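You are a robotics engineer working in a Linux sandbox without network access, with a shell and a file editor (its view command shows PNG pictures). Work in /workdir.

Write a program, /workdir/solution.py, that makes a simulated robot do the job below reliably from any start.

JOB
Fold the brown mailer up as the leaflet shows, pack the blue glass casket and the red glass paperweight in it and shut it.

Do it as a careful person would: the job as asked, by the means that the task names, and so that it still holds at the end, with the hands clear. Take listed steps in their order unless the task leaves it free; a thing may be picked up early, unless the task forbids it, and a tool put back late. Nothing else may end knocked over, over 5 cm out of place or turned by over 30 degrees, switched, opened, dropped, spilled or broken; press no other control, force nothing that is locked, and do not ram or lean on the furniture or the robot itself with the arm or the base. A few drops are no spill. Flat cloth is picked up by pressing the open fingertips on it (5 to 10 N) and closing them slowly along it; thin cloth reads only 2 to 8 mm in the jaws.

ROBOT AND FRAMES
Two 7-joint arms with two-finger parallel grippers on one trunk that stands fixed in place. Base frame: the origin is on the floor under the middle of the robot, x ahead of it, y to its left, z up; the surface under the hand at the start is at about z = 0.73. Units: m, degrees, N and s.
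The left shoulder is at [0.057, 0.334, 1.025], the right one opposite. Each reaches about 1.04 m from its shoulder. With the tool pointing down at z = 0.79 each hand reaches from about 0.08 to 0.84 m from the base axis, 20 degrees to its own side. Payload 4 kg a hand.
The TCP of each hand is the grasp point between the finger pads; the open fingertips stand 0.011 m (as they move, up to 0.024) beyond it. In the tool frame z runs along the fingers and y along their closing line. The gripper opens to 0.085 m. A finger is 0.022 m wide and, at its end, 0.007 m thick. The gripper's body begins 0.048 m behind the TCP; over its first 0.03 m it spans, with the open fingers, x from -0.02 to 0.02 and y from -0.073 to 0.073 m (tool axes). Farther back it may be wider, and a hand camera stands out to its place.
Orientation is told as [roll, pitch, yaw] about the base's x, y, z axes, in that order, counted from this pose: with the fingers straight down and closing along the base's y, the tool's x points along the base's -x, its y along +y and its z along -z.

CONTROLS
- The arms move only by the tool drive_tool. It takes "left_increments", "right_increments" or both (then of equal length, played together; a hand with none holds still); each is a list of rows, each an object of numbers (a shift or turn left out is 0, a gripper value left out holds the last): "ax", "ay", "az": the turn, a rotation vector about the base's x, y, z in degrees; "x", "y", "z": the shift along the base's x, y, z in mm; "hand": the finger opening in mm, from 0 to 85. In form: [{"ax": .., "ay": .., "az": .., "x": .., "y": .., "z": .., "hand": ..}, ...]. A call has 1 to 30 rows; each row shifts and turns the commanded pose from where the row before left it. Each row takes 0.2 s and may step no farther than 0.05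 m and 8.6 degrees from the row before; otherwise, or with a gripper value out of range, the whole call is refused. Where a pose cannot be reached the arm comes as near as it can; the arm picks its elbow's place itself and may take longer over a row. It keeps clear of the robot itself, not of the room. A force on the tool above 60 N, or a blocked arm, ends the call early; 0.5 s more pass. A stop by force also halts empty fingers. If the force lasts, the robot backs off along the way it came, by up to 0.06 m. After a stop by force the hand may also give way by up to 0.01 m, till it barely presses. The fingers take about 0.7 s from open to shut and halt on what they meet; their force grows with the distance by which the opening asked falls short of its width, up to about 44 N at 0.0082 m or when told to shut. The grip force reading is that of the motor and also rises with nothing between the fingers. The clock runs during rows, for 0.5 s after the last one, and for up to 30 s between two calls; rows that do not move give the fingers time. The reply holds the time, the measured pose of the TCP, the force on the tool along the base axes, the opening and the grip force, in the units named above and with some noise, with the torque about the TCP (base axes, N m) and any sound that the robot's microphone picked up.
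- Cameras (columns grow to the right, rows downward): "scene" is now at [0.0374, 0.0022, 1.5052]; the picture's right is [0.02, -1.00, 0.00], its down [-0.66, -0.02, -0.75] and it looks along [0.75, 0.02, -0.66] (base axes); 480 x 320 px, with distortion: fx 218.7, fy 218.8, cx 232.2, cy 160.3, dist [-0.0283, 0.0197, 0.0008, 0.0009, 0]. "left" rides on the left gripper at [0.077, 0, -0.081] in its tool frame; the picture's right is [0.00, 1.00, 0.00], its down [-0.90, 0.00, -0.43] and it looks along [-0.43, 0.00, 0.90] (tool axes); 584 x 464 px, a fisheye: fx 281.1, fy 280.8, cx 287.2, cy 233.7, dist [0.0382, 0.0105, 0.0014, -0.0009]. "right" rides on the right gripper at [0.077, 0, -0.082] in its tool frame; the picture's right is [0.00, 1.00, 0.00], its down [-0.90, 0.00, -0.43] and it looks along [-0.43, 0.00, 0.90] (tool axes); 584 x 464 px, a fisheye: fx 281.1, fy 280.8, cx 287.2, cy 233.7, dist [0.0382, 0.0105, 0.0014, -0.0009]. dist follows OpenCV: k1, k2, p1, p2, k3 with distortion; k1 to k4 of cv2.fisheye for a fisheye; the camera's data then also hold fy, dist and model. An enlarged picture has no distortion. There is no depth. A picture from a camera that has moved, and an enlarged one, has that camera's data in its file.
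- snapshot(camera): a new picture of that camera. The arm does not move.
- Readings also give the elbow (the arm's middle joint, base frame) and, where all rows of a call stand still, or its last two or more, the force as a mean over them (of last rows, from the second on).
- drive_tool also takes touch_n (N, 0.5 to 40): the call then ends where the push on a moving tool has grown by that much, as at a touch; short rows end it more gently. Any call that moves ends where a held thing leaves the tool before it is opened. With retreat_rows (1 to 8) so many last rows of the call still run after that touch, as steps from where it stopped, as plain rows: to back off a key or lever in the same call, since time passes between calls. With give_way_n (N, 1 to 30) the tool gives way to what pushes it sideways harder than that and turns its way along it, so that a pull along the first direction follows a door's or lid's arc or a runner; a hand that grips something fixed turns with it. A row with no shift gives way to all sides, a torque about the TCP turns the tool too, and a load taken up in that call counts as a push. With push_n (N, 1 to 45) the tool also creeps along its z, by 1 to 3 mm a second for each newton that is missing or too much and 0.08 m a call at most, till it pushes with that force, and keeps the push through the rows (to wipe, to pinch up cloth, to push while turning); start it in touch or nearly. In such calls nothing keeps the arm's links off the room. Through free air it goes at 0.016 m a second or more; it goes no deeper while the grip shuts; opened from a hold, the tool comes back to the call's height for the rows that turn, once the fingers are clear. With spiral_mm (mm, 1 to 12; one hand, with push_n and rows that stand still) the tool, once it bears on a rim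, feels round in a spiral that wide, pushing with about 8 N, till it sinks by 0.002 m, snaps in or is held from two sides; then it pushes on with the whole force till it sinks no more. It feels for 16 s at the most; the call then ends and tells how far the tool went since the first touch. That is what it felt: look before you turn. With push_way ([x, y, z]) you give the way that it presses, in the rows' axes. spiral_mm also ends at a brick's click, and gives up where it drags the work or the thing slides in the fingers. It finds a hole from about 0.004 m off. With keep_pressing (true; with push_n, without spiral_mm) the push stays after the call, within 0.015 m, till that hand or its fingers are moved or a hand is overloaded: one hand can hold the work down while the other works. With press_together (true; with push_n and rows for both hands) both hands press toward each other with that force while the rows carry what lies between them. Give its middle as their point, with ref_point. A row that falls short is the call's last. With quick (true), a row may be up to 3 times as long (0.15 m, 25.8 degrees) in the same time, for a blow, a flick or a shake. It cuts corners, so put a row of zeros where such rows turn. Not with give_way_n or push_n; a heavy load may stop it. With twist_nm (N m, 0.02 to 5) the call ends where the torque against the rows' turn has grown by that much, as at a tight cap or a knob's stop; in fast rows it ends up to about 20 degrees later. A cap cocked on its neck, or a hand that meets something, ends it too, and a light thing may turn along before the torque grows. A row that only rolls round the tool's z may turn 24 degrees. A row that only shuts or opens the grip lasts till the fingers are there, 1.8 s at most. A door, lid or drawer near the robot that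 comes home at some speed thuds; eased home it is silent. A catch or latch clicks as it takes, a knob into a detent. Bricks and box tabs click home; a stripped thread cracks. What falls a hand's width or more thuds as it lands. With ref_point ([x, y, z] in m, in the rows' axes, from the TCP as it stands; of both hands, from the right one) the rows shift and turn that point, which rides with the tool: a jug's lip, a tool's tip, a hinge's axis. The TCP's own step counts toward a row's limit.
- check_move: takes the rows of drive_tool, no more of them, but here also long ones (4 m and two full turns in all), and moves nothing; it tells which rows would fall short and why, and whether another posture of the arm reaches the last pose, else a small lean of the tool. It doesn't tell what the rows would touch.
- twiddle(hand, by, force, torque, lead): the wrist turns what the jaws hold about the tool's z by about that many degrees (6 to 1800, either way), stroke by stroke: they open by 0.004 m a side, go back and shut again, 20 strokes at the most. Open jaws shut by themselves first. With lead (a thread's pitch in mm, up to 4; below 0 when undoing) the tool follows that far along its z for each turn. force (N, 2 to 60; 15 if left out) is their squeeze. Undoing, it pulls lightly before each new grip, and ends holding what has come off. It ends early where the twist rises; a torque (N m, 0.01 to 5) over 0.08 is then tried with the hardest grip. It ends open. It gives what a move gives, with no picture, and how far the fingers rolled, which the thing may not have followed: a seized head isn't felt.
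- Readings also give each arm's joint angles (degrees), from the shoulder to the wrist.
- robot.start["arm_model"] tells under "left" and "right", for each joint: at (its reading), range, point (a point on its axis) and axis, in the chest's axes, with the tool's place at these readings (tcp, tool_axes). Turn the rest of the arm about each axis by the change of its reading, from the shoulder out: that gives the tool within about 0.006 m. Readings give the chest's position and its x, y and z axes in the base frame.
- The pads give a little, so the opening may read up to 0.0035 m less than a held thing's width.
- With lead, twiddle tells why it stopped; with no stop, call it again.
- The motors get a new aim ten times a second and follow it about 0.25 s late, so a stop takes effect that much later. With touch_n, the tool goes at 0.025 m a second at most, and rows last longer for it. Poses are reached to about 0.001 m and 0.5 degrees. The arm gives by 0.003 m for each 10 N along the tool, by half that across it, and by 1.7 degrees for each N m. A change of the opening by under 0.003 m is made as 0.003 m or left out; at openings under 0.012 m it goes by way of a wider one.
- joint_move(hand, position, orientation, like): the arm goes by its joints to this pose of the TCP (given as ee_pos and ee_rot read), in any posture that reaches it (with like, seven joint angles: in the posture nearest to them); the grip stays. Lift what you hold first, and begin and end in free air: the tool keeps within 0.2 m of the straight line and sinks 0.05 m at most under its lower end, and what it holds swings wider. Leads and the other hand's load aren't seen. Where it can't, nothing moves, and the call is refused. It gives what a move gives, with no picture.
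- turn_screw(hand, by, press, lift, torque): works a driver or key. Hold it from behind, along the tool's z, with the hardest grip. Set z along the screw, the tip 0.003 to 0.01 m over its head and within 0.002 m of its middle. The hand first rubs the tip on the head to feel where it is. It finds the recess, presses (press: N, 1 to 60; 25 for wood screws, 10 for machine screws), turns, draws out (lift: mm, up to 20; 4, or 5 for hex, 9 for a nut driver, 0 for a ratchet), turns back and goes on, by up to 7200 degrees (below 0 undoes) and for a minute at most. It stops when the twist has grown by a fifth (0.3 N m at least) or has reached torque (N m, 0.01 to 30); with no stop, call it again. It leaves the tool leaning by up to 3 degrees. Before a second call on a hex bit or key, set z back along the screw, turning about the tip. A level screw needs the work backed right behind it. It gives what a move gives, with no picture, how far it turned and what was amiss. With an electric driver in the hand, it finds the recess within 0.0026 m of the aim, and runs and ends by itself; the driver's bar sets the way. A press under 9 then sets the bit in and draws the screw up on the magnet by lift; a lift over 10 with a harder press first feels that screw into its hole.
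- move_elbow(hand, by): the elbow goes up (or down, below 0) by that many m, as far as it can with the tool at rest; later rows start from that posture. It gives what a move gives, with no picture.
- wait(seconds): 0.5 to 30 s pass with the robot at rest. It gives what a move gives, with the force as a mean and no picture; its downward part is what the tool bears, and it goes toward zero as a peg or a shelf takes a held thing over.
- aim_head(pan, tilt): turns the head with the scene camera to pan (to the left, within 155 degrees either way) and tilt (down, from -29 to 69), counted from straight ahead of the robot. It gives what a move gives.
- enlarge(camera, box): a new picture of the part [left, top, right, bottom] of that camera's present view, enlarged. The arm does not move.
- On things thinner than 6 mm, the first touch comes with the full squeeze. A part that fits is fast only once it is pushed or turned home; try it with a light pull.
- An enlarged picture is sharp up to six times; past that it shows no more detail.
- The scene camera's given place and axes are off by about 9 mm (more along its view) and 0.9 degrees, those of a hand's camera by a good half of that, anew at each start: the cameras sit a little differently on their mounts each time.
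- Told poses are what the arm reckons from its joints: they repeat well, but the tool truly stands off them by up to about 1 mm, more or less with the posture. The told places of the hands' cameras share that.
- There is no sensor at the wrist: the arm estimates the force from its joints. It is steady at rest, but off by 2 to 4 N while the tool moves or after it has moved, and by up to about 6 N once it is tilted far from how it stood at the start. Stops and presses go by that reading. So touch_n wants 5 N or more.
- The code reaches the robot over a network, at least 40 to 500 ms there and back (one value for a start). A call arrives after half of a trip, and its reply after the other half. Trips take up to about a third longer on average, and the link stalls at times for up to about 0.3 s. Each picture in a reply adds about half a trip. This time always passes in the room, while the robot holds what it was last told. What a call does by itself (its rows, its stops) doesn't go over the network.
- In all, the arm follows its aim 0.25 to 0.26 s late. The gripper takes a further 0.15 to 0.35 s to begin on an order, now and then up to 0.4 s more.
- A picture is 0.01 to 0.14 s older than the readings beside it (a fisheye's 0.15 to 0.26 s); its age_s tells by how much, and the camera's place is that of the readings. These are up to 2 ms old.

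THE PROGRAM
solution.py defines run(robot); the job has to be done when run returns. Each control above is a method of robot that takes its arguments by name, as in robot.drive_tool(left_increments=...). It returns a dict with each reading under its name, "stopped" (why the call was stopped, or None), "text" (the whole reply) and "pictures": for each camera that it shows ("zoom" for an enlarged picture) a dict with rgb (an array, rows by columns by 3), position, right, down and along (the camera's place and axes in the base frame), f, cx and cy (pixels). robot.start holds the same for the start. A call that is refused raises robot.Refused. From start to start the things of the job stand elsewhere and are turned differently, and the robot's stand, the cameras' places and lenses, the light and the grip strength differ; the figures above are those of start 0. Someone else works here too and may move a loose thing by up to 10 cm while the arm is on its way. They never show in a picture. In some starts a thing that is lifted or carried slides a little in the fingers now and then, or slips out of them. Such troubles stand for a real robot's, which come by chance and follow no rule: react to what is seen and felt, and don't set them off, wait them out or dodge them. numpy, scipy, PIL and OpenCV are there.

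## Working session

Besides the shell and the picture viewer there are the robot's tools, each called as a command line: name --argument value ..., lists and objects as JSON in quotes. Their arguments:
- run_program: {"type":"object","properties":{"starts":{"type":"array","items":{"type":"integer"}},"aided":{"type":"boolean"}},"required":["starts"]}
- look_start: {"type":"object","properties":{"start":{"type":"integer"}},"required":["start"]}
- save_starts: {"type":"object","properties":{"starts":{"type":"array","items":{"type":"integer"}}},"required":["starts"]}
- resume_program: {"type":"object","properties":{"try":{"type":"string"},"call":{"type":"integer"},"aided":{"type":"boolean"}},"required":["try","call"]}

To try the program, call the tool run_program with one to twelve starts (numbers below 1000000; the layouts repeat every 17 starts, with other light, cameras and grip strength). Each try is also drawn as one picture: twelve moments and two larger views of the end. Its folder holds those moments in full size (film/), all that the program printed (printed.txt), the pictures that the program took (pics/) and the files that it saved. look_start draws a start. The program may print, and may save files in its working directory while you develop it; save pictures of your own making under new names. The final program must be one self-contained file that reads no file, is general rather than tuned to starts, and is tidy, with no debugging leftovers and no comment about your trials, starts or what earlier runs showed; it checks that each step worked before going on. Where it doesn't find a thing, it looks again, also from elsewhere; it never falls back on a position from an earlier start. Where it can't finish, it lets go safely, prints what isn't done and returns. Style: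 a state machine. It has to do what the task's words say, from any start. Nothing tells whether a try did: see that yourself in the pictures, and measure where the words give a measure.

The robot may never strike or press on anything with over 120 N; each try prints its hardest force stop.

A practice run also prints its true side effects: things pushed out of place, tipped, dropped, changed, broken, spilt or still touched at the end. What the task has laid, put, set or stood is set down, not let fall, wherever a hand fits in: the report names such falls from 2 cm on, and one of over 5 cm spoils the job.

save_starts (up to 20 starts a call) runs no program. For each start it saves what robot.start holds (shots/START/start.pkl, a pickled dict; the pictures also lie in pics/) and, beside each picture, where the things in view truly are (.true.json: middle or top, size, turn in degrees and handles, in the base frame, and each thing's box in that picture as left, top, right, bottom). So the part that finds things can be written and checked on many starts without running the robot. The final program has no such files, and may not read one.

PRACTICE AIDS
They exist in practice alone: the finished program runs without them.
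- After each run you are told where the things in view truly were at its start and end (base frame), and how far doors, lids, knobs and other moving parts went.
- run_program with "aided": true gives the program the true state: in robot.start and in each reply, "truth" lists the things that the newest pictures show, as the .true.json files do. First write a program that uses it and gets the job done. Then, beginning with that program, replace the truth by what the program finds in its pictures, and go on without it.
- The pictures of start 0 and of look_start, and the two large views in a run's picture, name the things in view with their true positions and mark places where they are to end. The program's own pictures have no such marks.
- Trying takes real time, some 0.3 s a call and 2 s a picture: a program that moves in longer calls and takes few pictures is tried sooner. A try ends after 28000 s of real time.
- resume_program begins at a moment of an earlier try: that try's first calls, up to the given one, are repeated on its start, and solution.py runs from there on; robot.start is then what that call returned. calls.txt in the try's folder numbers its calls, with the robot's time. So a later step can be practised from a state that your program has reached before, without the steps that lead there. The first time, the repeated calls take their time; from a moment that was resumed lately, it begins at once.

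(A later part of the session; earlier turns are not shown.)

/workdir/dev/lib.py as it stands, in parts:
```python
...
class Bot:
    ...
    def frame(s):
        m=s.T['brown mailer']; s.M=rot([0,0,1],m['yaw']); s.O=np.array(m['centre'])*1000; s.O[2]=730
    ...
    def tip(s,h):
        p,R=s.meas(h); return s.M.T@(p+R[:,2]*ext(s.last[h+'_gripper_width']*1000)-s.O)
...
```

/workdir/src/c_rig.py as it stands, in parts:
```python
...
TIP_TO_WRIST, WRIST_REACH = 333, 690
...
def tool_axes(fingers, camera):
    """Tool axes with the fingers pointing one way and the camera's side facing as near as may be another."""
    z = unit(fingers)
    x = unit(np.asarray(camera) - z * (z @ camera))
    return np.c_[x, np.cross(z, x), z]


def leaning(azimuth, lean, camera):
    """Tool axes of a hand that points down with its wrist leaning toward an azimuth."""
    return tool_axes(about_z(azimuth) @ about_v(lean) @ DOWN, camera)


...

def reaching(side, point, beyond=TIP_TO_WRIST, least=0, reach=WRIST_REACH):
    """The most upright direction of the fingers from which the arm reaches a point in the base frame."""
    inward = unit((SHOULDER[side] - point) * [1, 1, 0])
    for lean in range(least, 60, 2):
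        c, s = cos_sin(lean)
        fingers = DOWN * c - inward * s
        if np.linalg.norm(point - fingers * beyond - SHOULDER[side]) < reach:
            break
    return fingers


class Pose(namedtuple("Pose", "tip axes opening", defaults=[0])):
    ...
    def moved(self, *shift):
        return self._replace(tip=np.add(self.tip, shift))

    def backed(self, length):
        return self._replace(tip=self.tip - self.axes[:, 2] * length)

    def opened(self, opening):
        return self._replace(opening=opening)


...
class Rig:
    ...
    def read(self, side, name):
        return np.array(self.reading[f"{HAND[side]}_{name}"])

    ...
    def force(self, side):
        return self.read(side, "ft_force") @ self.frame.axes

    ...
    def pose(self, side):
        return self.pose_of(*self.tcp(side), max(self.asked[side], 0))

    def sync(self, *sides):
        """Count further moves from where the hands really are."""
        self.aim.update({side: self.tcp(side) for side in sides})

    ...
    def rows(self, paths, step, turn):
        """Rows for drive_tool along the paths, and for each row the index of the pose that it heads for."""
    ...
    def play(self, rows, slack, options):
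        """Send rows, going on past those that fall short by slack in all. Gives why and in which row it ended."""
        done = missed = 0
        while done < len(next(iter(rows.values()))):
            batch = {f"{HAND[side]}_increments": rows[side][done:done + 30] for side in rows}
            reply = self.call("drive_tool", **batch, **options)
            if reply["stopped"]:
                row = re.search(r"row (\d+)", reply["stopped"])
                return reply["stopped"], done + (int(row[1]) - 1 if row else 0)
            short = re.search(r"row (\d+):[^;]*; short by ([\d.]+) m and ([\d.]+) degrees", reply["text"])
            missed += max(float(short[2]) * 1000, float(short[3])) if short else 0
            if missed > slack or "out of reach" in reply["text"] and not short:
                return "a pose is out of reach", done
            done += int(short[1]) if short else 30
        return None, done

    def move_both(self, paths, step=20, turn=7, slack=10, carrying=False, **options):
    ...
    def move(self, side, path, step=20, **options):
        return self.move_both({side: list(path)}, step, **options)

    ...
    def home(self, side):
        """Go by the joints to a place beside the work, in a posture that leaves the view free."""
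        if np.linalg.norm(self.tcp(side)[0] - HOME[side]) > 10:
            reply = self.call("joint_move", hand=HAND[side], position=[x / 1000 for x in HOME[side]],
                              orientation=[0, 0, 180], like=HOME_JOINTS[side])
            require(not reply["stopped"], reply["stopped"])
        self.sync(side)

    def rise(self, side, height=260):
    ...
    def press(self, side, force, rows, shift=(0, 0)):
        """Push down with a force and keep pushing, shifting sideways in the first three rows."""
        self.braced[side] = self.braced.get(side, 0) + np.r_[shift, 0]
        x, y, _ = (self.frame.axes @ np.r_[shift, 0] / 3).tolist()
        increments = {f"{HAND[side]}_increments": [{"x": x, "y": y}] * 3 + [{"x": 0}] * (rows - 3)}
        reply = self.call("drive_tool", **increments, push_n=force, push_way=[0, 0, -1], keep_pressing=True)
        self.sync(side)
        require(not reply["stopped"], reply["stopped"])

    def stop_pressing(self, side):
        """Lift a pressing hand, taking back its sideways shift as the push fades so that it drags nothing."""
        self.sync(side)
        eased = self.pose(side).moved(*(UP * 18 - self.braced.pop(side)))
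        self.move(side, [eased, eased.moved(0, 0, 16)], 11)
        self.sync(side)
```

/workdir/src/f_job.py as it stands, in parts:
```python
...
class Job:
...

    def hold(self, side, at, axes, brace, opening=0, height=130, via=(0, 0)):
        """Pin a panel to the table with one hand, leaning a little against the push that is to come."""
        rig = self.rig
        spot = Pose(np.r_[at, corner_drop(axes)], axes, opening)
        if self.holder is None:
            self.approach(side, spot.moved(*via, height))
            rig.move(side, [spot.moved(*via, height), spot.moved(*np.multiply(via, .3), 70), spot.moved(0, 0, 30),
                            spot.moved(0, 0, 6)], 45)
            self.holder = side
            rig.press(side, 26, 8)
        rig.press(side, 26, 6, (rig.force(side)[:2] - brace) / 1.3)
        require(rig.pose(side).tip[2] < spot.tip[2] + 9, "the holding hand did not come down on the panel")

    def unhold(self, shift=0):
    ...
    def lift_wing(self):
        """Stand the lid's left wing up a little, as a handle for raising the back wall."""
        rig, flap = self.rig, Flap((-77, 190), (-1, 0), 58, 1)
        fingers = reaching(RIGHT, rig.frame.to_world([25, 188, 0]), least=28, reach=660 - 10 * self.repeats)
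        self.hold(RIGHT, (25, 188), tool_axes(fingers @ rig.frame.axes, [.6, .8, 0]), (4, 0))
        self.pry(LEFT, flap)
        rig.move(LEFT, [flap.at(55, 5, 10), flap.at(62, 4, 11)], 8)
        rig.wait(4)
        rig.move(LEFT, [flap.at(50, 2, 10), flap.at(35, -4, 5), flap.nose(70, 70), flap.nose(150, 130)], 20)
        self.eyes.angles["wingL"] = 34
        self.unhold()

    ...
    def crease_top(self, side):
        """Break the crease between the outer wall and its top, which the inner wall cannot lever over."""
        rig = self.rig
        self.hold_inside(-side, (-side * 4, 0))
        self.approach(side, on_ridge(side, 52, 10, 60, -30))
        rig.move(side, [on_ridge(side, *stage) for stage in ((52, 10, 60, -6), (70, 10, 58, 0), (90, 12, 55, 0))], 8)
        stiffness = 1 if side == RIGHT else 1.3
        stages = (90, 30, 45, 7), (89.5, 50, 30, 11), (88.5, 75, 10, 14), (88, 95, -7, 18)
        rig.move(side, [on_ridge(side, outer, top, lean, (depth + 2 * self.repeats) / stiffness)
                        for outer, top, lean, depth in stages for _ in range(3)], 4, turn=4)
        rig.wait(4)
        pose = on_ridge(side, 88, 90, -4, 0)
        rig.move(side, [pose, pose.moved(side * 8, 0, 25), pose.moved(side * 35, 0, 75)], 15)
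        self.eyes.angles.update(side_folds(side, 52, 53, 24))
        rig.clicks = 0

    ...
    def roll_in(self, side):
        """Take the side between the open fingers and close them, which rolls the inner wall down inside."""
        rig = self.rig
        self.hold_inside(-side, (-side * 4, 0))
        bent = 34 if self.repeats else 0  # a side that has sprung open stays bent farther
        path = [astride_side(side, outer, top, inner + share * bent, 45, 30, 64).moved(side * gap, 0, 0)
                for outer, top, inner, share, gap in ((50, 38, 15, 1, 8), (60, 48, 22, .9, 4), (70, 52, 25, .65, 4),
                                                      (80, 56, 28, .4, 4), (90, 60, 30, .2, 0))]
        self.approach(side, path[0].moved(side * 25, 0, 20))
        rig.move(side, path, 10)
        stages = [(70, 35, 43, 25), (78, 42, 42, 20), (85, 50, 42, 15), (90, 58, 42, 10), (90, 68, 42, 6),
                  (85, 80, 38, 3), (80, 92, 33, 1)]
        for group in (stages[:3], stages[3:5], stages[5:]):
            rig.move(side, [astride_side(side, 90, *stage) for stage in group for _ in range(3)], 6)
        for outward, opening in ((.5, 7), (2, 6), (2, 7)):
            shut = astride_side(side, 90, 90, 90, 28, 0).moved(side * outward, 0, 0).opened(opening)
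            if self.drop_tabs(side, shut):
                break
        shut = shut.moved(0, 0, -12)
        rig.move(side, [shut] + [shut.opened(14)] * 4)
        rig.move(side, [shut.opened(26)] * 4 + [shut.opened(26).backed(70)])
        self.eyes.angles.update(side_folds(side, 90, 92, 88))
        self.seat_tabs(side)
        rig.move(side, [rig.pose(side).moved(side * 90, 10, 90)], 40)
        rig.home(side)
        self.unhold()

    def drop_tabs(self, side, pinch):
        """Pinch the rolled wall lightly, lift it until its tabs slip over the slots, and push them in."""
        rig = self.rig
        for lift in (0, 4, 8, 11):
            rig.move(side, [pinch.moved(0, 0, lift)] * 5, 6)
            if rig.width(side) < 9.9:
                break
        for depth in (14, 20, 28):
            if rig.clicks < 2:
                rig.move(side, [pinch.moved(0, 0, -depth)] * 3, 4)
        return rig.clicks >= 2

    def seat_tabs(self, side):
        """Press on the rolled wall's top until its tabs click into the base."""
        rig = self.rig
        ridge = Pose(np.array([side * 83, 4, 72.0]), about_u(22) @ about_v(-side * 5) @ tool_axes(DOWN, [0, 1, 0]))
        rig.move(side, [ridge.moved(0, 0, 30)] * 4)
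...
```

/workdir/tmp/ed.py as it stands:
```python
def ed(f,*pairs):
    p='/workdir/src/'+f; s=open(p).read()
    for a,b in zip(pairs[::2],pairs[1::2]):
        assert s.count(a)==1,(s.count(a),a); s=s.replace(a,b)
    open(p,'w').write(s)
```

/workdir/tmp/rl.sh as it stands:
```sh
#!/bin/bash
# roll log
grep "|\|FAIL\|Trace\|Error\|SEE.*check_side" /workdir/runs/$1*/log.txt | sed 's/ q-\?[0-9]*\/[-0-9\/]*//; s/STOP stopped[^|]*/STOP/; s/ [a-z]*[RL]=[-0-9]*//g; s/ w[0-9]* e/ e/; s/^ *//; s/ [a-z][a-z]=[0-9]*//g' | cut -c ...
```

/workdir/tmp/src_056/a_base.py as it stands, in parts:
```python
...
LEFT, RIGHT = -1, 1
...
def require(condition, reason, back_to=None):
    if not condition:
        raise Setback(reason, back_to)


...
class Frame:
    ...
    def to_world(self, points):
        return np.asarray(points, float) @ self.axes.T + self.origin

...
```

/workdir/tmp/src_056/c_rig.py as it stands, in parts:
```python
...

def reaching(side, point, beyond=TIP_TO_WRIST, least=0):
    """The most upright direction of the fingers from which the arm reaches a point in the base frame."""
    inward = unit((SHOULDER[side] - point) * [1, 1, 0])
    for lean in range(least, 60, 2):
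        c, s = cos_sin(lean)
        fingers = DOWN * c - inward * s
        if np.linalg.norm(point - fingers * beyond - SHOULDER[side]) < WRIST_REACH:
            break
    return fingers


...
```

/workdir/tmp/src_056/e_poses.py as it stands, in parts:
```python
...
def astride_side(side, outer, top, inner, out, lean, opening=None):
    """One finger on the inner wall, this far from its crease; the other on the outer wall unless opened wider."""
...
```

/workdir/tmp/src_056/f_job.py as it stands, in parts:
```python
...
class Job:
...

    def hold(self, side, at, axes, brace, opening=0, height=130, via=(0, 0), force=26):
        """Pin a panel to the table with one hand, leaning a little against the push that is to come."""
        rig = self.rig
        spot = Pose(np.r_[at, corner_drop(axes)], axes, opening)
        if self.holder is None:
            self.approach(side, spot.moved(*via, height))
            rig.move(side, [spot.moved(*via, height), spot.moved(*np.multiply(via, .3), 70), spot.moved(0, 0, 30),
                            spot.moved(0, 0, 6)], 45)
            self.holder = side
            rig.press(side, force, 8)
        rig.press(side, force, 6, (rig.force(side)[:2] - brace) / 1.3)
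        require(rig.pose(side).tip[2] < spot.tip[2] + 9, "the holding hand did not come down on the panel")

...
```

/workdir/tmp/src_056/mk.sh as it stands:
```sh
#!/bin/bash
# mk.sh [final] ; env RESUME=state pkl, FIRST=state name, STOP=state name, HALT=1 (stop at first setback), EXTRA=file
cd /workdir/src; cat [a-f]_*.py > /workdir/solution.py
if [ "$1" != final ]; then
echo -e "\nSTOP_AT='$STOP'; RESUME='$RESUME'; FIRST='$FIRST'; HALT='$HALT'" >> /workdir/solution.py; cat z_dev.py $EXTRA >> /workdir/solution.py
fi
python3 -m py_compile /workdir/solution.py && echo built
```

```bash
cd /workdir; cat src/x_hold.py; cat runs/058*/log.txt | cut -c1-220 | head -60; ls runs | tail -20
```

```text
def x_test(self):
    rig = self.rig
    self.approach(RIGHT, Pose(np.array([25, 188, 130.]), leaning(-40, 28, [.6, .8, 0])))
    for az, lean, force, brace in ((-40, 28, 22, (4, 0)), (-40, 28, 18, (4, 0)), (-40, 24, 26, (4, 0)), (-40, 28, 26, (8, -8)), (-20, 28, 26, (4, 0)), (-40, 28, 24, (4, -3))):
        axes = leaning(az, lean, [.6, .8, 0]); spot = Pose(np.r_[25, 188, corner_drop(axes)], axes, 0)
        say('TRY', az, lean, force, brace)
        rig.sync(RIGHT); rig.move(RIGHT, [spot.moved(0, 0, 30), spot.moved(0, 0, 6)], 45)
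        try:
            rig.press(RIGHT, force, 8); rig.press(RIGHT, force, 6, (rig.force(RIGHT)[:2] - brace) / 1.3)
            rig.wait(1); say(rig.force(RIGHT))
        except Setback as e:
            say(rig.reading['text'][:700].replace('\n', ' | '))
        rig.stop_pressing(RIGHT)
    raise _Stop
STATES['lift a wing'] = State(x_test, x_test)
STATE lift a wing call 68 try 1
  x_test:1844 139 r[26 187 129] F[3 -1 -1] w0 e1 q2/-13/56/-64 | -0.0 0.5 0.0 tab u231.5 z2.2 g27 w0.0
SEE 1 x_test:1844 at [537.5 210.2 -87.2] moved [-0.1  0.4 -0. ] err [ 1.5  0.2 -1.2] n=285 q=0.84 
TRY -40 28 22 (4, 0)
  x_test:1848 142 r[25 188 9] F[2 -1 1] w0 e1 q1/-14/43/-61 | -0.0 0.5 0.0 tab u231.5 z2.2 g28 w0.0
  x_test:1850 144 r[22 193 3] F[6 -7 21] w0 e9 q0/-14/41/-60 | 0.0 0.5 0.0 tab u231.5 z2.2 g28 w0.0
  x_test:1850 146 r[22 193 3] F[2 1 21] w0 e0 q0/-14/38/-60 | 0.0 0.5 0.0 tab u231.5 z2.2 g28 w0.0
  x_test:1851 148 
[ 1.7  0.9 21. ]
  x_test:1854 149 r[24 188 11] F[1 -1 0] w0 e28 q1/-14/43/-61 | 0.0 0.5 0.0 tab u231.5 z2.2 g27 w0.0
TRY -40 28 18 (4, 0)
  x_test:1848 150 r[24 190 14] F[1 -1 1] w0 e5 q1/-14/43/-61 | 0.0 0.5 0.0 tab u231.5 z2.2 g28 w0.0
  x_test:1850 152 r[23 192 3] F[5 -7 17] w0 e8 q1/-14/41/-60 | 0.0 0.5 0.0 tab u231.5 z2.2 g28 w0.0
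  x_test:1850 154 r[23 192 3] F[2 1 17] w0 e0 q1/-14/38/-60 | 0.0 0.5 0.0 tab u231.5 z2.2 g28 w0.0
  x_test:1851 156 
[ 2.3  0.7 17.2]
  x_test:1854 157 r[26 188 12] F[1 -2 -2] w0 e26 q1/-14/43/-61 | 0.0 0.5 0.0 tab u231.5 z2.2 g28 w0.0
TRY -40 24 26 (4, 0)
  x_test:1848 158 r[24 190 13] F[2 -1 0] w0 e4 q4/-13/54/-65 | 0.0 0.5 0.0 tab u231.5 z2.2 g27 w0.0
  x_test:1850 161 r[21 193 2] F[7 -8 25] w0 e9 q3/-13/51/-64 | 0.0 0.5 0.0 tab u231.5 z2.2 g28 w0.0
  x_test:1850 163 r[21 193 4] F[2 -2 1] w0 e1 q3/-13/48/-63 | 0.0 0.5 0.0 tab u231.5 z2.2 g27 w0.0 STOP stopped in row 6 (right hand): the arm was blocked (hand on something outside); the comman stops so far: 1
time_s: 163.0 | left_ee_pos: [0.4003, 0.5398, 1.0002] | left_ee_rot: [0.1, -0.1, 179.9] | left_ft_force: [0.5, -0.6, -0.5] | left_mean force: [-0.13, 0.35, -0.95] | left_torque: [-0.19, -0.09, -0.13] | left_gripper_width
  x_test:1854 164 r[19 200 35] F[1 -1 -2] w0 e3 q3/-13/53/-64 | 0.0 0.4 0.0 tab u231.5 z2.0 g27 w0.0 stops so far: 1
TRY -40 28 26 (8, -8)
  x_test:1848 166 r[25 188 11] F[2 0 -1] w0 e1 q1/-14/43/-61 | 0.0 0.4 0.0 tab u231.5 z2.0 g27 w0.0 stops so far: 1
  x_test:1850 168 r[22 193 3] F[6 -9 24] w0 e9 q1/-14/40/-60 | 0.0 0.4 0.0 tab u231.5 z2.0 g27 w0.0 stops so far: 1
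  x_test:1850 170 r[21 194 3] F[8 -9 25] w0 e1 q1/-14/40/-60 | 0.0 0.4 0.0 tab u231.5 z2.0 g26 w0.0 stops so far: 1
  x_test:1851 171 stops so far: 1
[ 8.1 -8.4 25.2]
  x_test:1854 173 r[26 188 7] F[1 -1 0] w0 e30 q1/-14/42/-61 | -0.0 0.4 0.0 tab u231.5 z2.0 g27 w0.0 stops so far: 1
TRY -20 28 26 (4, 0)
  x_test:1848 174 r[24 188 11] F[1 0 -1] w0 e1 q-3/-17/60/-56 | -0.0 0.4 0.0 tab u231.5 z2.0 g27 w0.0 stops so far: 1
  x_test:1850 176 r[20 194 3] F[5 -8 24] w0 e10 q-3/-18/56/-55 | 0.0 0.4 -0.0 tab u231.5 z2.0 g28 w0.0 stops so far: 1
  x_test:1850 179 r[20 195 5] F[1 -1 1] w0 e1 q-4/-18/52/-53 | 0.0 0.4 -0.0 tab u231.5 z2.0 g27 w0.0 STOP stopped in row 6 (right hand): the arm was blocked (hand on something outside); the comman stops so far: 2
time_s: 178.6 | left_ee_pos: [0.4003, 0.5401, 0.9998] | left_ee_rot: [0.1, -0.1, 179.9] | left_ft_force: [0.4, -0.2, -0.2] | left_mean force: [0.78, -0.52, -0.57] | left_torque: [-0.24, -0.07, -0.09] | left_gripper_width
  x_test:1854 180 r[20 201 36] F[2 -1 -1] w0 e3 q-3/-17/58/-56 | 0.0 0.4 -0.0 tab u231.5 z2.0 g28 w0.0 stops so far: 2
TRY -40 28 24 (4, -3)
  x_test:1848 181 r[25 188 11] F[1 -1 0] w0 e2 q1/-14/43/-61 | 0.0 0.4 -0.0 tab u231.5 z2.0 g28 w0.0 stops so far: 2
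  x_test:1850 184 r[22 192 2] F[7 -8 22] w0 e9 q1/-14/40/-60 | 0.0 0.4 -0.0 tab u231.5 z2.0 g27 w0.0 stops so far: 2
  x_test:1850 185 r[22 192 3] F[4 -3 23] w0 e0 q0/-14/39/-60 | 0.0 0.4 -0.0 tab u231.5 z2.0 g28 w0.0 stops so far: 2
  x_test:1851 187 stops so far: 2
[ 4.  -3.4 23.2]
  x_test:1854 188 r[25 188 9] F[2 0 0] w0 e29 q1/-14/42/-61 | -0.0 0.4 -0.0 tab u231.5 z2.0 g27 w0.0 stops so far: 2
PRINT stopped
055_start0
056_start17
056_start18
056_start20
056_start21
056_start22
056_start25
056_start27
056_start28
056_start29
056_start30
056_start32
056_start33
057_start17
057_start18
057_start20
057_start25
057_start28
057_start32
058_start18
```

```bash
cd /workdir; tmp/rl.sh 057_start28 | head -90
```

```text
SEE 34 check_side_up:1427 at [442.  209.6 -85.9] moved [-0.4 -0.6 -0.1] err [ 0.  -2.4 -0.9] n=381 q=0.79/29/49/1
roll_in:1456 761 r[184 2 113] F[-1 -2 1] e0 | 51.9 46.1 27.9 tab u89.2 z117.1 g0 w64.4
roll_in:1457 771 r[65 2 63] F[1 0 3] e1 | 84.0 58.5 35.2 tab u21.6 z76.0 g0 w64.8
roll_in:1461 774 r[70 1 41] F[1 -1 4] e1 | 88.4 77.1 56.5 tab u32.8 z25.3 g1 w40.3
roll_in:1461 776 r[76 1 34] F[-2 -2 2] e1 | 88.8 77.5 81.6 tab u57.4 z7.6 g1 w23.9
roll_in:1461 778 r[82 1 41] F[-1 -3 0] e2 | 89.3 74.9 96.7 tab u71.9 z3.7 g2 w14.4 STOP
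roll_in:1461 779 r[82 1 41] F[-2 -3 -2] e2 | 89.3 74.9 96.8 tab u72.0 z3.7 g2 w14.0
drop_tabs:1479 781 r[84 1 43] F[-3 -2 -4] e3 | 89.9 69.4 110.6 tab u82.0 z3.4 g6 w9.2
drop_tabs:1484 783 r[84 3 38] F[1 -5 11] e6 | 89.9 72.2 107.9 tab u82.0 z3.1 g6 w9.5
drop_tabs:1484 784 r[84 3 33] F[1 -4 12] e7 | 89.8 74.1 106.0 tab u82.0 z2.9 g6 w9.5
drop_tabs:1484 786 r[84 4 24] F[2 -1 12] e7 | 89.7 77.8 102.5 tab u82.1 z2.4 g7 w9.5
drop_tabs:1479 789 r[88 0 38] F[-2 -1 -12] e8 | 90.1 65.8 114.0 tab u81.9 z3.7 g9 w9.5
drop_tabs:1484 791 r[88 0 37] F[6 -8 9] e6 | 90.3 65.7 114.2 tab u82.1 z3.7 g9 w9.2
drop_tabs:1484 792 r[88 2 34] F[6 -7 13] e9 | 90.4 70.2 109.8 tab u82.0 z3.2 g9 w9.5
drop_tabs:1484 794 r[88 4 27] F[5 -5 14] e9 | 90.3 74.6 105.6 tab u82.1 z2.7 g9 w9.5
drop_tabs:1479 797 r[88 2 42] F[4 -4 -9] e3 | 90.2 64.1 115.7 tab u82.0 z3.9 g7 w9.2
drop_tabs:1484 799 r[88 4 40] F[9 -7 10] e9 | 90.4 68.1 111.8 tab u82.0 z3.5 g7 w9.2
drop_tabs:1484 800 r[88 5 35] F[9 -5 12] e10 | 90.4 70.6 109.4 tab u82.0 z3.2 g7 w9.2
drop_tabs:1484 802 r[88 6 27] F[8 -3 12] e10 | 90.4 72.3 107.8 tab u82.0 z3.0 g8 w9.2
roll_in:1467 805 r[87 2 33] F[-1 -1 2] e1 | 89.6 69.4 105.4 tab u75.8 z3.7 g0 w14.4
roll_in:1468 808 r[88 -25 98] F[0 -1 1] e1 | 52.3 45.7 67.8 tab u62.5 z78.7 g0 w26.5
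seat_tabs:1491 809 r[84 4 102] F[-1 -2 1] e1 | 52.3 45.7 67.8 tab u62.5 z78.7 g17 w0.0
seat_tabs:1493 810 r[83 4 84] F[0 -1 2] e0 | 52.3 45.7 67.8 tab u62.5 z78.7 g17 w0.0
seat_tabs:1495 813 r[76 4 76] F[2 -3 4] e20 | 58.1 40.0 76.0 tab u55.2 z72.9 g18 w0.0 STOP
seat_tabs:1496 815 r[83 4 102] F[1 -2 -1] e0 | 52.2 40.6 68.4 tab u64.8 z84.0 g18 w0.0
seat_tabs:1493 816 r[83 4 83] F[1 0 2] e1 | 51.4 43.6 68.4 tab u64.5 z80.9 g18 w0.0
seat_tabs:1495 819 r[71 4 75] F[-4 -6 31] e25 | 61.3 37.1 79.2 tab u51.5 z70.6 g14 w0.0
seat_tabs:1496 821 r[84 4 102] F[0 -1 0] e1 | 51.2 40.3 68.4 tab u66.4 z84.7 g18 w0.0
roll_in:1471 823 r[173 14 192] F[1 -1 2] e1 | 51.2 40.3 68.4 tab u66.4 z84.7 g18 w0.0
SEE 38 check_side_home:1503 at [439.2 204.5 -87.1] moved [-3.1 -4.4 -1.4] err [ 0.2 -2.5 -0.1] n=488 q=0.63/68/51/40
FAIL roll the right side in check_side_home Setback('the side wall sprang open')
roll_in:1456 871 r[161 2 101] F[2 -2 0] e1 | 51.1 40.3 68.3 tab u66.6 z84.9 g0 w64.1
roll_in:1457 881 r[66 2 57] F[2 -2 2] e0 | 82.6 41.4 68.0 tab u26.3 z60.2 g1 w64.4
roll_in:1461 884 r[71 2 40] F[2 -1 2] e1 | 86.8 54.4 82.4 tab u37.3 z26.4 g2 w40.3
roll_in:1461 886 r[77 3 34] F[1 -1 3] e1 | 88.8 63.2 95.9 tab u58.0 z9.2 g1 w24.5
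roll_in:1461 888 r[82 3 42] F[-1 -1 -1] e1 | 89.6 63.0 108.6 tab u72.3 z4.9 g1 w14.8
drop_tabs:1479 890 r[84 2 45] F[-4 -2 1] e2 | 90.1 64.6 115.2 tab u82.0 z3.9 g6 w9.2
drop_tabs:1484 892 r[84 3 38] F[0 -2 12] e7 | 89.9 69.6 110.4 tab u82.0 z3.3 g6 w9.5
drop_tabs:1484 893 r[84 4 32] F[0 -2 12] e7 | 89.9 71.3 108.8 tab u82.1 z3.2 g7 w9.5
drop_tabs:1484 895 r[84 4 24] F[0 -2 12] e7 | 89.8 73.0 107.2 tab u82.1 z3.0 g7 w9.5
drop_tabs:1479 898 r[89 1 37] F[-3 0 -13] e9 | 90.2 62.7 116.9 tab u81.9 z4.1 g10 w9.2
drop_tabs:1484 900 r[88 4 35] F[7 -5 6] e5 | 90.3 61.7 118.0 tab u82.0 z4.1 g8 w9.5
drop_tabs:1484 902 r[88 4 35] F[8 -7 14] e10 | 90.4 65.7 114.2 tab u82.1 z3.7 g9 w9.5
drop_tabs:1484 904 r[88 6 28] F[9 -4 15] e11 | 90.4 70.5 109.6 tab u82.1 z3.2 g9 w9.5
drop_tabs:1479 906 r[87 3 43] F[3 0 0] e3 | 90.3 61.9 117.8 tab u82.0 z4.1 g7 w9.2
drop_tabs:1484 908 r[87 4 39] F[7 -3 12] e7 | 90.4 68.2 111.7 tab u81.9 z3.4 g7 w9.2
drop_tabs:1484 910 r[87 5 33] F[7 -2 13] e8 | 90.4 69.7 110.3 tab u82.0 z3.3 g7 w9.5
drop_tabs:1484 912 r[87 5 25] F[8 -2 12] e8 | 90.4 70.9 109.1 tab u82.0 z3.1 g7 w9.5
roll_in:1467 914 r[86 2 34] F[0 -1 1] e1 | 89.6 66.4 107.7 tab u75.1 z4.1 g1 w14.0
roll_in:1468 917 r[87 -23 98] F[2 -1 1] e1 | 52.3 44.7 68.9 tab u62.6 z78.6 g0 w25.9
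seat_tabs:1491 919 r[83 4 102] F[0 -2 0] e1 | 52.3 44.7 68.9 tab u62.6 z78.6 g18 w0.0
seat_tabs:1493 920 r[83 5 83] F[0 -2 2] e2 | 52.3 44.7 68.9 tab u62.6 z78.6 g18 w0.0
seat_tabs:1495 923 r[74 5 76] F[-2 -5 25] e20 | 59.4 38.1 78.0 tab u53.8 z72.0 g14 w0.0
seat_tabs:1496 924 r[83 4 103] F[0 -2 0] e1 | 52.2 39.3 70.5 tab u64.7 z83.1 g19 w0.0
seat_tabs:1493 926 r[83 3 84] F[1 -2 2] e1 | 52.1 41.0 70.5 tab u64.0 z81.2 g18 w0.0
seat_tabs:1495 929 r[71 4 75] F[-4 -7 31] e25 | 61.4 36.1 80.4 tab u51.5 z70.4 g14 w0.0
seat_tabs:1496 931 r[82 5 102] F[-1 -2 0] e1 | 51.6 39.4 70.5 tab u65.5 z83.2 g18 w0.0
roll_in:1471 932 r[173 14 192] F[-2 -1 1] e1 | 51.6 39.4 70.5 tab u65.5 z83.2 g18 w0.0
SEE 41 check_side_home:1503 at [437.2 199.6 -88.4] moved [-1.9 -4.6 -1.1] err [ 0.2 -1.4 -0.4] n=505 q=0.63/70/52/39
FAIL roll the right side in check_side_home Setback('the side wall sprang open')
roll_in:1456 979 r[161 2 100] F[1 -2 0] e1 | 51.5 39.4 70.5 tab u65.6 z83.3 g0 w64.1
roll_in:1457 989 r[65 2 57] F[4 -1 1] e0 | 83.9 39.4 70.0 tab u25.2 z59.0 g1 w64.4
roll_in:1461 991 r[71 2 40] F[2 -1 3] e1 | 87.4 53.4 83.2 tab u36.9 z26.1 g1 w39.6
roll_in:1461 993 r[77 3 34] F[0 -1 3] e1 | 88.7 61.7 97.4 tab u58.1 z9.4 g1 w24.5
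roll_in:1461 995 r[82 2 41] F[-2 -1 -1] e1 | 89.7 61.0 111.3 tab u73.3 z4.9 g1 w14.0
drop_tabs:1479 997 r[84 2 45] F[-3 0 1] e2 | 90.2 62.8 116.9 tab u82.0 z4.0 g6 w9.2
drop_tabs:1484 999 r[84 3 38] F[-1 -1 11] e6 | 89.8 73.0 107.1 tab u82.0 z3.0 g6 w9.5
drop_tabs:1484 1001 r[83 4 32] F[-1 -1 11] e7 | 89.8 73.4 106.7 tab u82.0 z2.9 g7 w9.5
drop_tabs:1484 1002 r[84 4 23] F[0 -1 11] e6 | 89.8 74.3 105.9 tab u82.1 z2.8 g6 w9.5
drop_tabs:1479 1005 r[88 1 38] F[-3 -1 -5] e8 | 90.3 62.4 117.3 tab u82.0 z4.1 g9 w9.2
drop_tabs:1484 1007 r[88 2 36] F[4 -7 8] e5 | 90.3 62.2 117.5 tab u82.0 z4.1 g8 w9.2
drop_tabs:1484 1009 r[88 3 33] F[5 -6 14] e8 | 90.4 67.6 112.3 tab u82.0 z3.5 g9 w9.2
drop_tabs:1484 1011 r[87 5 27] F[5 -3 16] e10 | 90.3 70.3 109.7 tab u82.0 z3.2 g9 w9.5
drop_tabs:1479 1013 r[88 3 42] F[3 -2 -3] e3 | 90.3 62.1 117.6 tab u82.0 z4.1 g7 w9.2
drop_tabs:1484 1015 r[87 4 39] F[7 -5 10] e8 | 90.4 67.6 112.3 tab u82.0 z3.5 g8 w9.2
drop_tabs:1484 1017 r[88 5 34] F[7 -4 13] e9 | 90.4 70.1 109.9 tab u82.0 z3.2 g8 w9.2
drop_tabs:1484 1018 r[88 6 26] F[8 -1 13] e9 | 90.3 71.8 108.3 tab u82.0 z3.1 g7 w9.2
roll_in:1467 1020 r[87 2 33] F[-1 0 3] e1 | 89.7 67.6 107.2 tab u75.9 z3.9 g1 w14.0
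roll_in:1468 1023 r[87 -24 98] F[0 -1 0] e0 | 52.3 44.7 68.9 tab u62.6 z78.6 g0 w25.9
seat_tabs:1491 1025 r[83 4 101] F[0 -1 1] e1 | 52.3 44.7 68.9 tab u62.6 z78.6 g18 w0.0
seat_tabs:1493 1026 r[84 4 83] F[2 0 3] e1 | 52.3 44.7 68.9 tab u62.6 z78.6 g18 w0.0
seat_tabs:1495 1029 r[76 5 77] F[1 -3 5] e20 | 58.6 39.1 76.7 tab u54.7 z72.9 g18 w0.0 STOP
seat_tabs:1496 1030 r[83 4 101] F[0 -1 2] e1 | 52.2 39.5 70.6 tab u64.5 z82.8 g18 w0.0
seat_tabs:1493 1032 r[84 4 83] F[2 -1 4] e1 | 52.2 40.4 70.6 tab u64.1 z81.7 g18 w0.0
seat_tabs:1495 1035 r[70 4 74] F[-4 -5 34] e25 | 62.5 36.6 79.5 tab u50.2 z70.1 g14 w0.0
seat_tabs:1496 1037 r[82 3 103] F[1 -2 1] e2 | 52.2 39.3 70.6 tab u64.6 z83.0 g18 w0.0
roll_in:1471 1038 r[172 13 192] F[-1 -1 0] e1 | 52.2 39.3 70.6 tab u64.6 z83.0 g18 w0.0
SEE 44 check_side_home:1503 at [435.4 194.8 -89.5] moved [-1.8 -4.6 -1. ] err [ 0.4 -2.2 -0.5] n=490 q=0.62/71/52/39
FAIL roll the right side in check_side_home Setback('the side wall sprang open')
roll_in:1456 1086 r[161 1 100] F[3 -1 0] e1 | 52.1 39.3 70.6 tab u64.8 z83.0 g0 w64.4
```

```bash
cd /workdir; cp -r src tmp/src_057
python3 - <<'E'
exec(open('tmp/ed.py').read())
ed('f_job.py',
'height=130, via=(0, 0)):','height=130, via=(0, 0), force=26):',
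'''            rig.press(side, 26, 8)
        rig.press(side, 26, 6, (rig.force(side)[:2] - brace) / 1.3)
        require(rig.pose(side).tip[2] < spot.tip[2] + 9, "the holding hand did not come down on the panel")
''','''        require(any(rig.bear_down(side, force - less, brace) for less in (0, 5, 9)), "the holding arm is blocked")
        require(rig.pose(side).tip[2] < spot.tip[2] + 9, "the holding hand did not come down on the panel")
''',
'''        fingers = reaching(RIGHT, rig.frame.to_world([25, 188, 0]), least=28, reach=660 - 10 * self.repeats)
        self.hold(RIGHT, (25, 188), tool_axes(fingers @ rig.frame.axes, [.6, .8, 0]), (4, 0))
''','''        self.hold(RIGHT, (25, 188), leaning(-40, 28, [.6, .8, 0]), (4, 0), force=21)
''',
'stiffness = 1 if side == RIGHT else 1.3','stiffness = .8 if side == RIGHT else 1.3',
'''        for outward, opening in ((.5, 7), (2, 6), (2, 7)):
            shut = astride_side(side, 90, 90, 90, 28, 0).moved(side * outward, 0, 0).opened(opening)
            if self.drop_tabs(side, shut):
                break
        shut = shut.moved(0, 0, -12)
        rig.move(side, [shut] + [shut.opened(14)] * 4)
        rig.move(side, [shut.opened(26)] * 4 + [shut.opened(26).backed(70)])
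''','''        pinch = astride_side(side, 90, 90, 90, 28, 0).moved(side * .5, 0, 0).opened(7)
        for _ in range(3):
            grip = self.drop_tabs(side, pinch)
            if rig.clicks >= 2:
                break
            pinch = pinch.opened(np.clip(pinch.opening + (grip - 18) / 3.5, 1, 8))
            rig.move(side, [pinch.opened(14)], 10)
        free = pinch.moved(0, 0, -12).opened(26)
        rig.move(side, [free] * 4 + [free.backed(70)])
''',
'''        """Pinch the rolled wall lightly, lift it until its tabs slip over the slots, and push them in."""
''','''        """Pinch the rolled wall so that its tabs stand over the slots, push them in and ease off. Gives the grip.

        Too light a grip slides down the card; too hard a one keeps the inner wall from sliding along the outer.
        """
''',
'''        for depth in (14, 20, 28):
            if rig.clicks < 2:
                rig.move(side, [pinch.moved(0, 0, -depth)] * 3, 4)
        return rig.clicks >= 2
''','''        for depth in (14, 20, 28):
            if rig.move(side, [pinch.moved(0, 0, -depth)] * 3, 4, touch_n=35) or rig.clicks >= 2:
                break
        grip = float(rig.read(side, "gripper_force"))
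        rig.sync(side)
        eased = pinch._replace(tip=np.r_[pinch.tip[:2], rig.pose(side).tip[2]])
        rig.move(side, [eased] + [eased.opened(14)] * 4)
        return grip
''')
ed('c_rig.py',
'beyond=TIP_TO_WRIST, least=0, reach=WRIST_REACH):','beyond=TIP_TO_WRIST, least=0):',
'SHOULDER[side]) < reach:','SHOULDER[side]) < WRIST_REACH:',
'''        """Push down with a force and keep pushing, shifting sideways in the first three rows."""
''','''        """Push down with a force and keep pushing, shifting sideways in the first three rows. Tells if that held."""
''',
'''        require(not reply["stopped"], reply["stopped"])

    def stop_pressing''','''        if reply["stopped"]:
            del self.braced[side]
        return not reply["stopped"]

    def bear_down(self, side, force, brace):
        """Press, then shift the hand's aim until the sideways force on it is brace. Tells if that held."""
        return ((side in self.braced or self.press(side, force, 8))
                and self.press(side, force, 6, (self.force(side)[:2] - brace) / 1.3))

    def stop_pressing''',
'self.braced.pop(side))','self.braced.pop(side, 0))')
E
grep -n "def astride_side" -A10 src/e_poses.py | head -0; tmp/rl.sh 057_start20 | head -40
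```

```text
SEE 34 check_side_up:1427 at [482.6 269.4 -85.6] moved [0.1 0.1 0.1] err [-0.4  0.4  0.4] n=264 q=0.89/48/5
roll_in:1456 734 r[184 2 112] F[-4 0 1] e1 | 51.6 50.8 26.8 tab u85.8 z114.4 g0 w64.1
roll_in:1457 741 r[66 2 63] F[-1 0 3] e1 | 87.4 59.4 31.0 tab u17.3 z75.7 g0 w64.4
roll_in:1461 743 r[72 1 41] F[-1 -2 3] e1 | 90.3 84.8 46.0 tab u29.6 z25.0 g3 w41.2
roll_in:1461 746 r[79 2 34] F[0 1 -1] e2 | 90.2 89.2 68.2 tab u55.3 z6.2 g2 w24.4 STOP
roll_in:1461 747 r[79 2 35] F[3 -2 1] e2 | 90.3 89.2 67.5 tab u54.5 z6.5 g3 w24.9
roll_in:1461 750 r[84 3 43] F[4 -2 -1] e2 | 90.4 73.2 97.9 tab u71.3 z3.6 g4 w13.9
drop_tabs:1479 751 r[87 3 44] F[2 0 -5] e2 | 90.3 70.2 109.8 tab u82.0 z3.2 g22 w9.3
drop_tabs:1484 753 r[87 3 44] F[8 -6 15] e12 | 90.4 70.1 109.9 tab u82.0 z3.2 g21 w9.6
drop_tabs:1484 755 r[86 3 43] F[11 -10 23] e18 | 90.4 74.8 105.4 tab u82.1 z2.7 g22 w9.6
drop_tabs:1484 757 r[86 6 29] F[6 -2 12] e12 | 90.3 82.2 98.1 tab u82.0 z1.9 g9 w9.6 heard: click, click
roll_in:1467 759 r[85 2 34] F[-1 -1 -1] e1 | 89.6 81.5 97.8 tab u80.8 z2.0 g0 w13.6
roll_in:1468 761 r[86 -24 98] F[-1 1 -2] e0 | 89.6 81.5 97.8 tab u80.8 z2.0 g0 w25.5
seat_tabs:1491 763 r[83 4 102] F[-2 -1 -1] e0 | 89.6 81.5 97.8 tab u80.8 z2.0 g29 w0.0
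seat_tabs:1493 764 r[83 4 84] F[-2 -1 0] e0 | 89.6 81.5 97.8 tab u80.8 z2.0 g29 w0.0
seat_tabs:1495 766 r[80 4 71] F[2 -3 18] e14 | 90.4 91.8 88.5 tab u82.0 z0.7 g29 w0.0
seat_tabs:1496 768 r[83 4 103] F[0 -1 -2] e1 | 89.6 92.0 87.4 tab u80.9 z0.8 g29 w0.0
roll_in:1471 770 r[172 13 192] F[-1 0 -1] e1 | 89.6 92.0 87.4 tab u80.9 z0.8 g29 w0.0
SEE 38 check_side_home:1503 at [482.2 270.  -85.4] moved [-0.8 -0.2  0. ] err [-1.8  1.   0.6] n=442 q=0.90/90
SEE 41 check_side_up:1427 at [484.6 273.  -85.3] moved [-0.1  0.7  0.2] err [-1.4  2.   0.7] n=210 q=0.95/48/1
roll_in:1456 864 l[-185 1 112] F[-2 0 -1] e1 | 50.9 56.8 28.6 tab u79.6 z108.0 g0 w64.7
roll_in:1457 870 l[-65 3 62] F[-3 0 -1] e1 | 84.3 62.5 31.0 tab u21.0 z75.5 g1 w64.7
roll_in:1461 872 l[-71 2 39] F[-3 -2 0] e1 | 88.4 88.8 46.2 tab u33.7 z22.7 g2 w39.1
roll_in:1461 874 l[-77 2 34] F[-1 1 3] e0 | 89.1 98.3 59.5 tab u55.8 z5.6 g2 w24.1
roll_in:1461 876 l[-84 2 39] F[-1 -1 -6] e3 | 89.3 75.0 96.7 tab u72.0 z3.7 g6 w14.5
drop_tabs:1479 878 l[-87 2 42] F[-3 -1 -8] e3 | 90.0 69.8 110.2 tab u82.0 z3.3 g17 w9.6
drop_tabs:1484 880 l[-86 2 41] F[-3 -7 20] e9 | 90.3 80.5 99.9 tab u82.2 z2.1 g18 w9.6 heard: click, click
roll_in:1467 882 l[-85 2 33] F[-1 0 0] e1 | 89.7 80.7 98.7 tab u81.0 z2.1 g0 w13.6
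roll_in:1468 884 l[-85 -24 98] F[-2 2 -1] e1 | 89.7 80.7 98.7 tab u81.0 z2.1 g0 w25.5
seat_tabs:1491 886 l[-83 4 101] F[-1 0 0] e1 | 89.7 80.7 98.7 tab u81.0 z2.1 g29 w0.0
seat_tabs:1493 887 l[-83 4 84] F[0 0 0] e1 | 89.7 80.7 98.7 tab u81.0 z2.1 g29 w0.0
seat_tabs:1495 889 l[-81 5 72] F[0 -2 4] e15 | 89.6 94.8 85.6 tab u82.1 z0.5 g29 w0.0 STOP
seat_tabs:1496 890 l[-85 3 100] F[-1 1 0] e3 | 89.6 94.8 85.5 tab u82.0 z0.5 g28 w0.0
roll_in:1471 892 l[-174 13 191] F[0 0 -2] e1 | 89.6 94.8 85.5 tab u82.0 z0.5 g29 w0.0
SEE 45 check_side_home:1503 at [480.6 273.7 -85.4] moved [-3.7 -0.5  0. ] err [-4.4  0.7  0.6] n=622 q=0.76/90/90
```

```bash
cd /workdir; python3 - <<'E'
exec(open('tmp/ed.py').read())
ed('f_job.py',
'''            if rig.move(side, [pinch.moved(0, 0, -depth)] * 3, 4, touch_n=35) or rig.clicks >= 2:
                break
        grip = float(rig.read(side, "gripper_force"))
        rig.sync(side)
        eased = pinch._replace(tip=np.r_[pinch.tip[:2], rig.pose(side).tip[2]])
        rig.move(side, [eased] + [eased.opened(14)] * 4)
''','''            rig.move(side, [pinch.moved(0, 0, -depth)] * 3, 4)
            if rig.clicks >= 2 or rig.force(side)[2] > 32:
                break
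        grip, eased = float(rig.read(side, "gripper_force")), pinch.moved(0, 0, -4 - depth / 2)
        rig.move(side, [eased] + [eased.opened(14)] * 4)
''')
E
src/mk.sh; S=4 python3 src/mock.py 2>&1 | tail -15
```

```text
built
start 4
  UNREACH left [456. 421. 944.] [ -24.    8.  -14.  124. -171.  -25.  179.] roll_in:1478
  UNREACH left [380. 367. 937.] [-14.   1.  -8. 130.   1.  34. 171.] grab_wall:1152 approach:1117
  UNREACH left [396. 361. 899.] [-42.  14. -37. 127.   6.  31. 176.] release_wall:1159 step_aside:1111
The mailer is folded, packed and shut.
  ok 419 calls 151 pics 963 s
```

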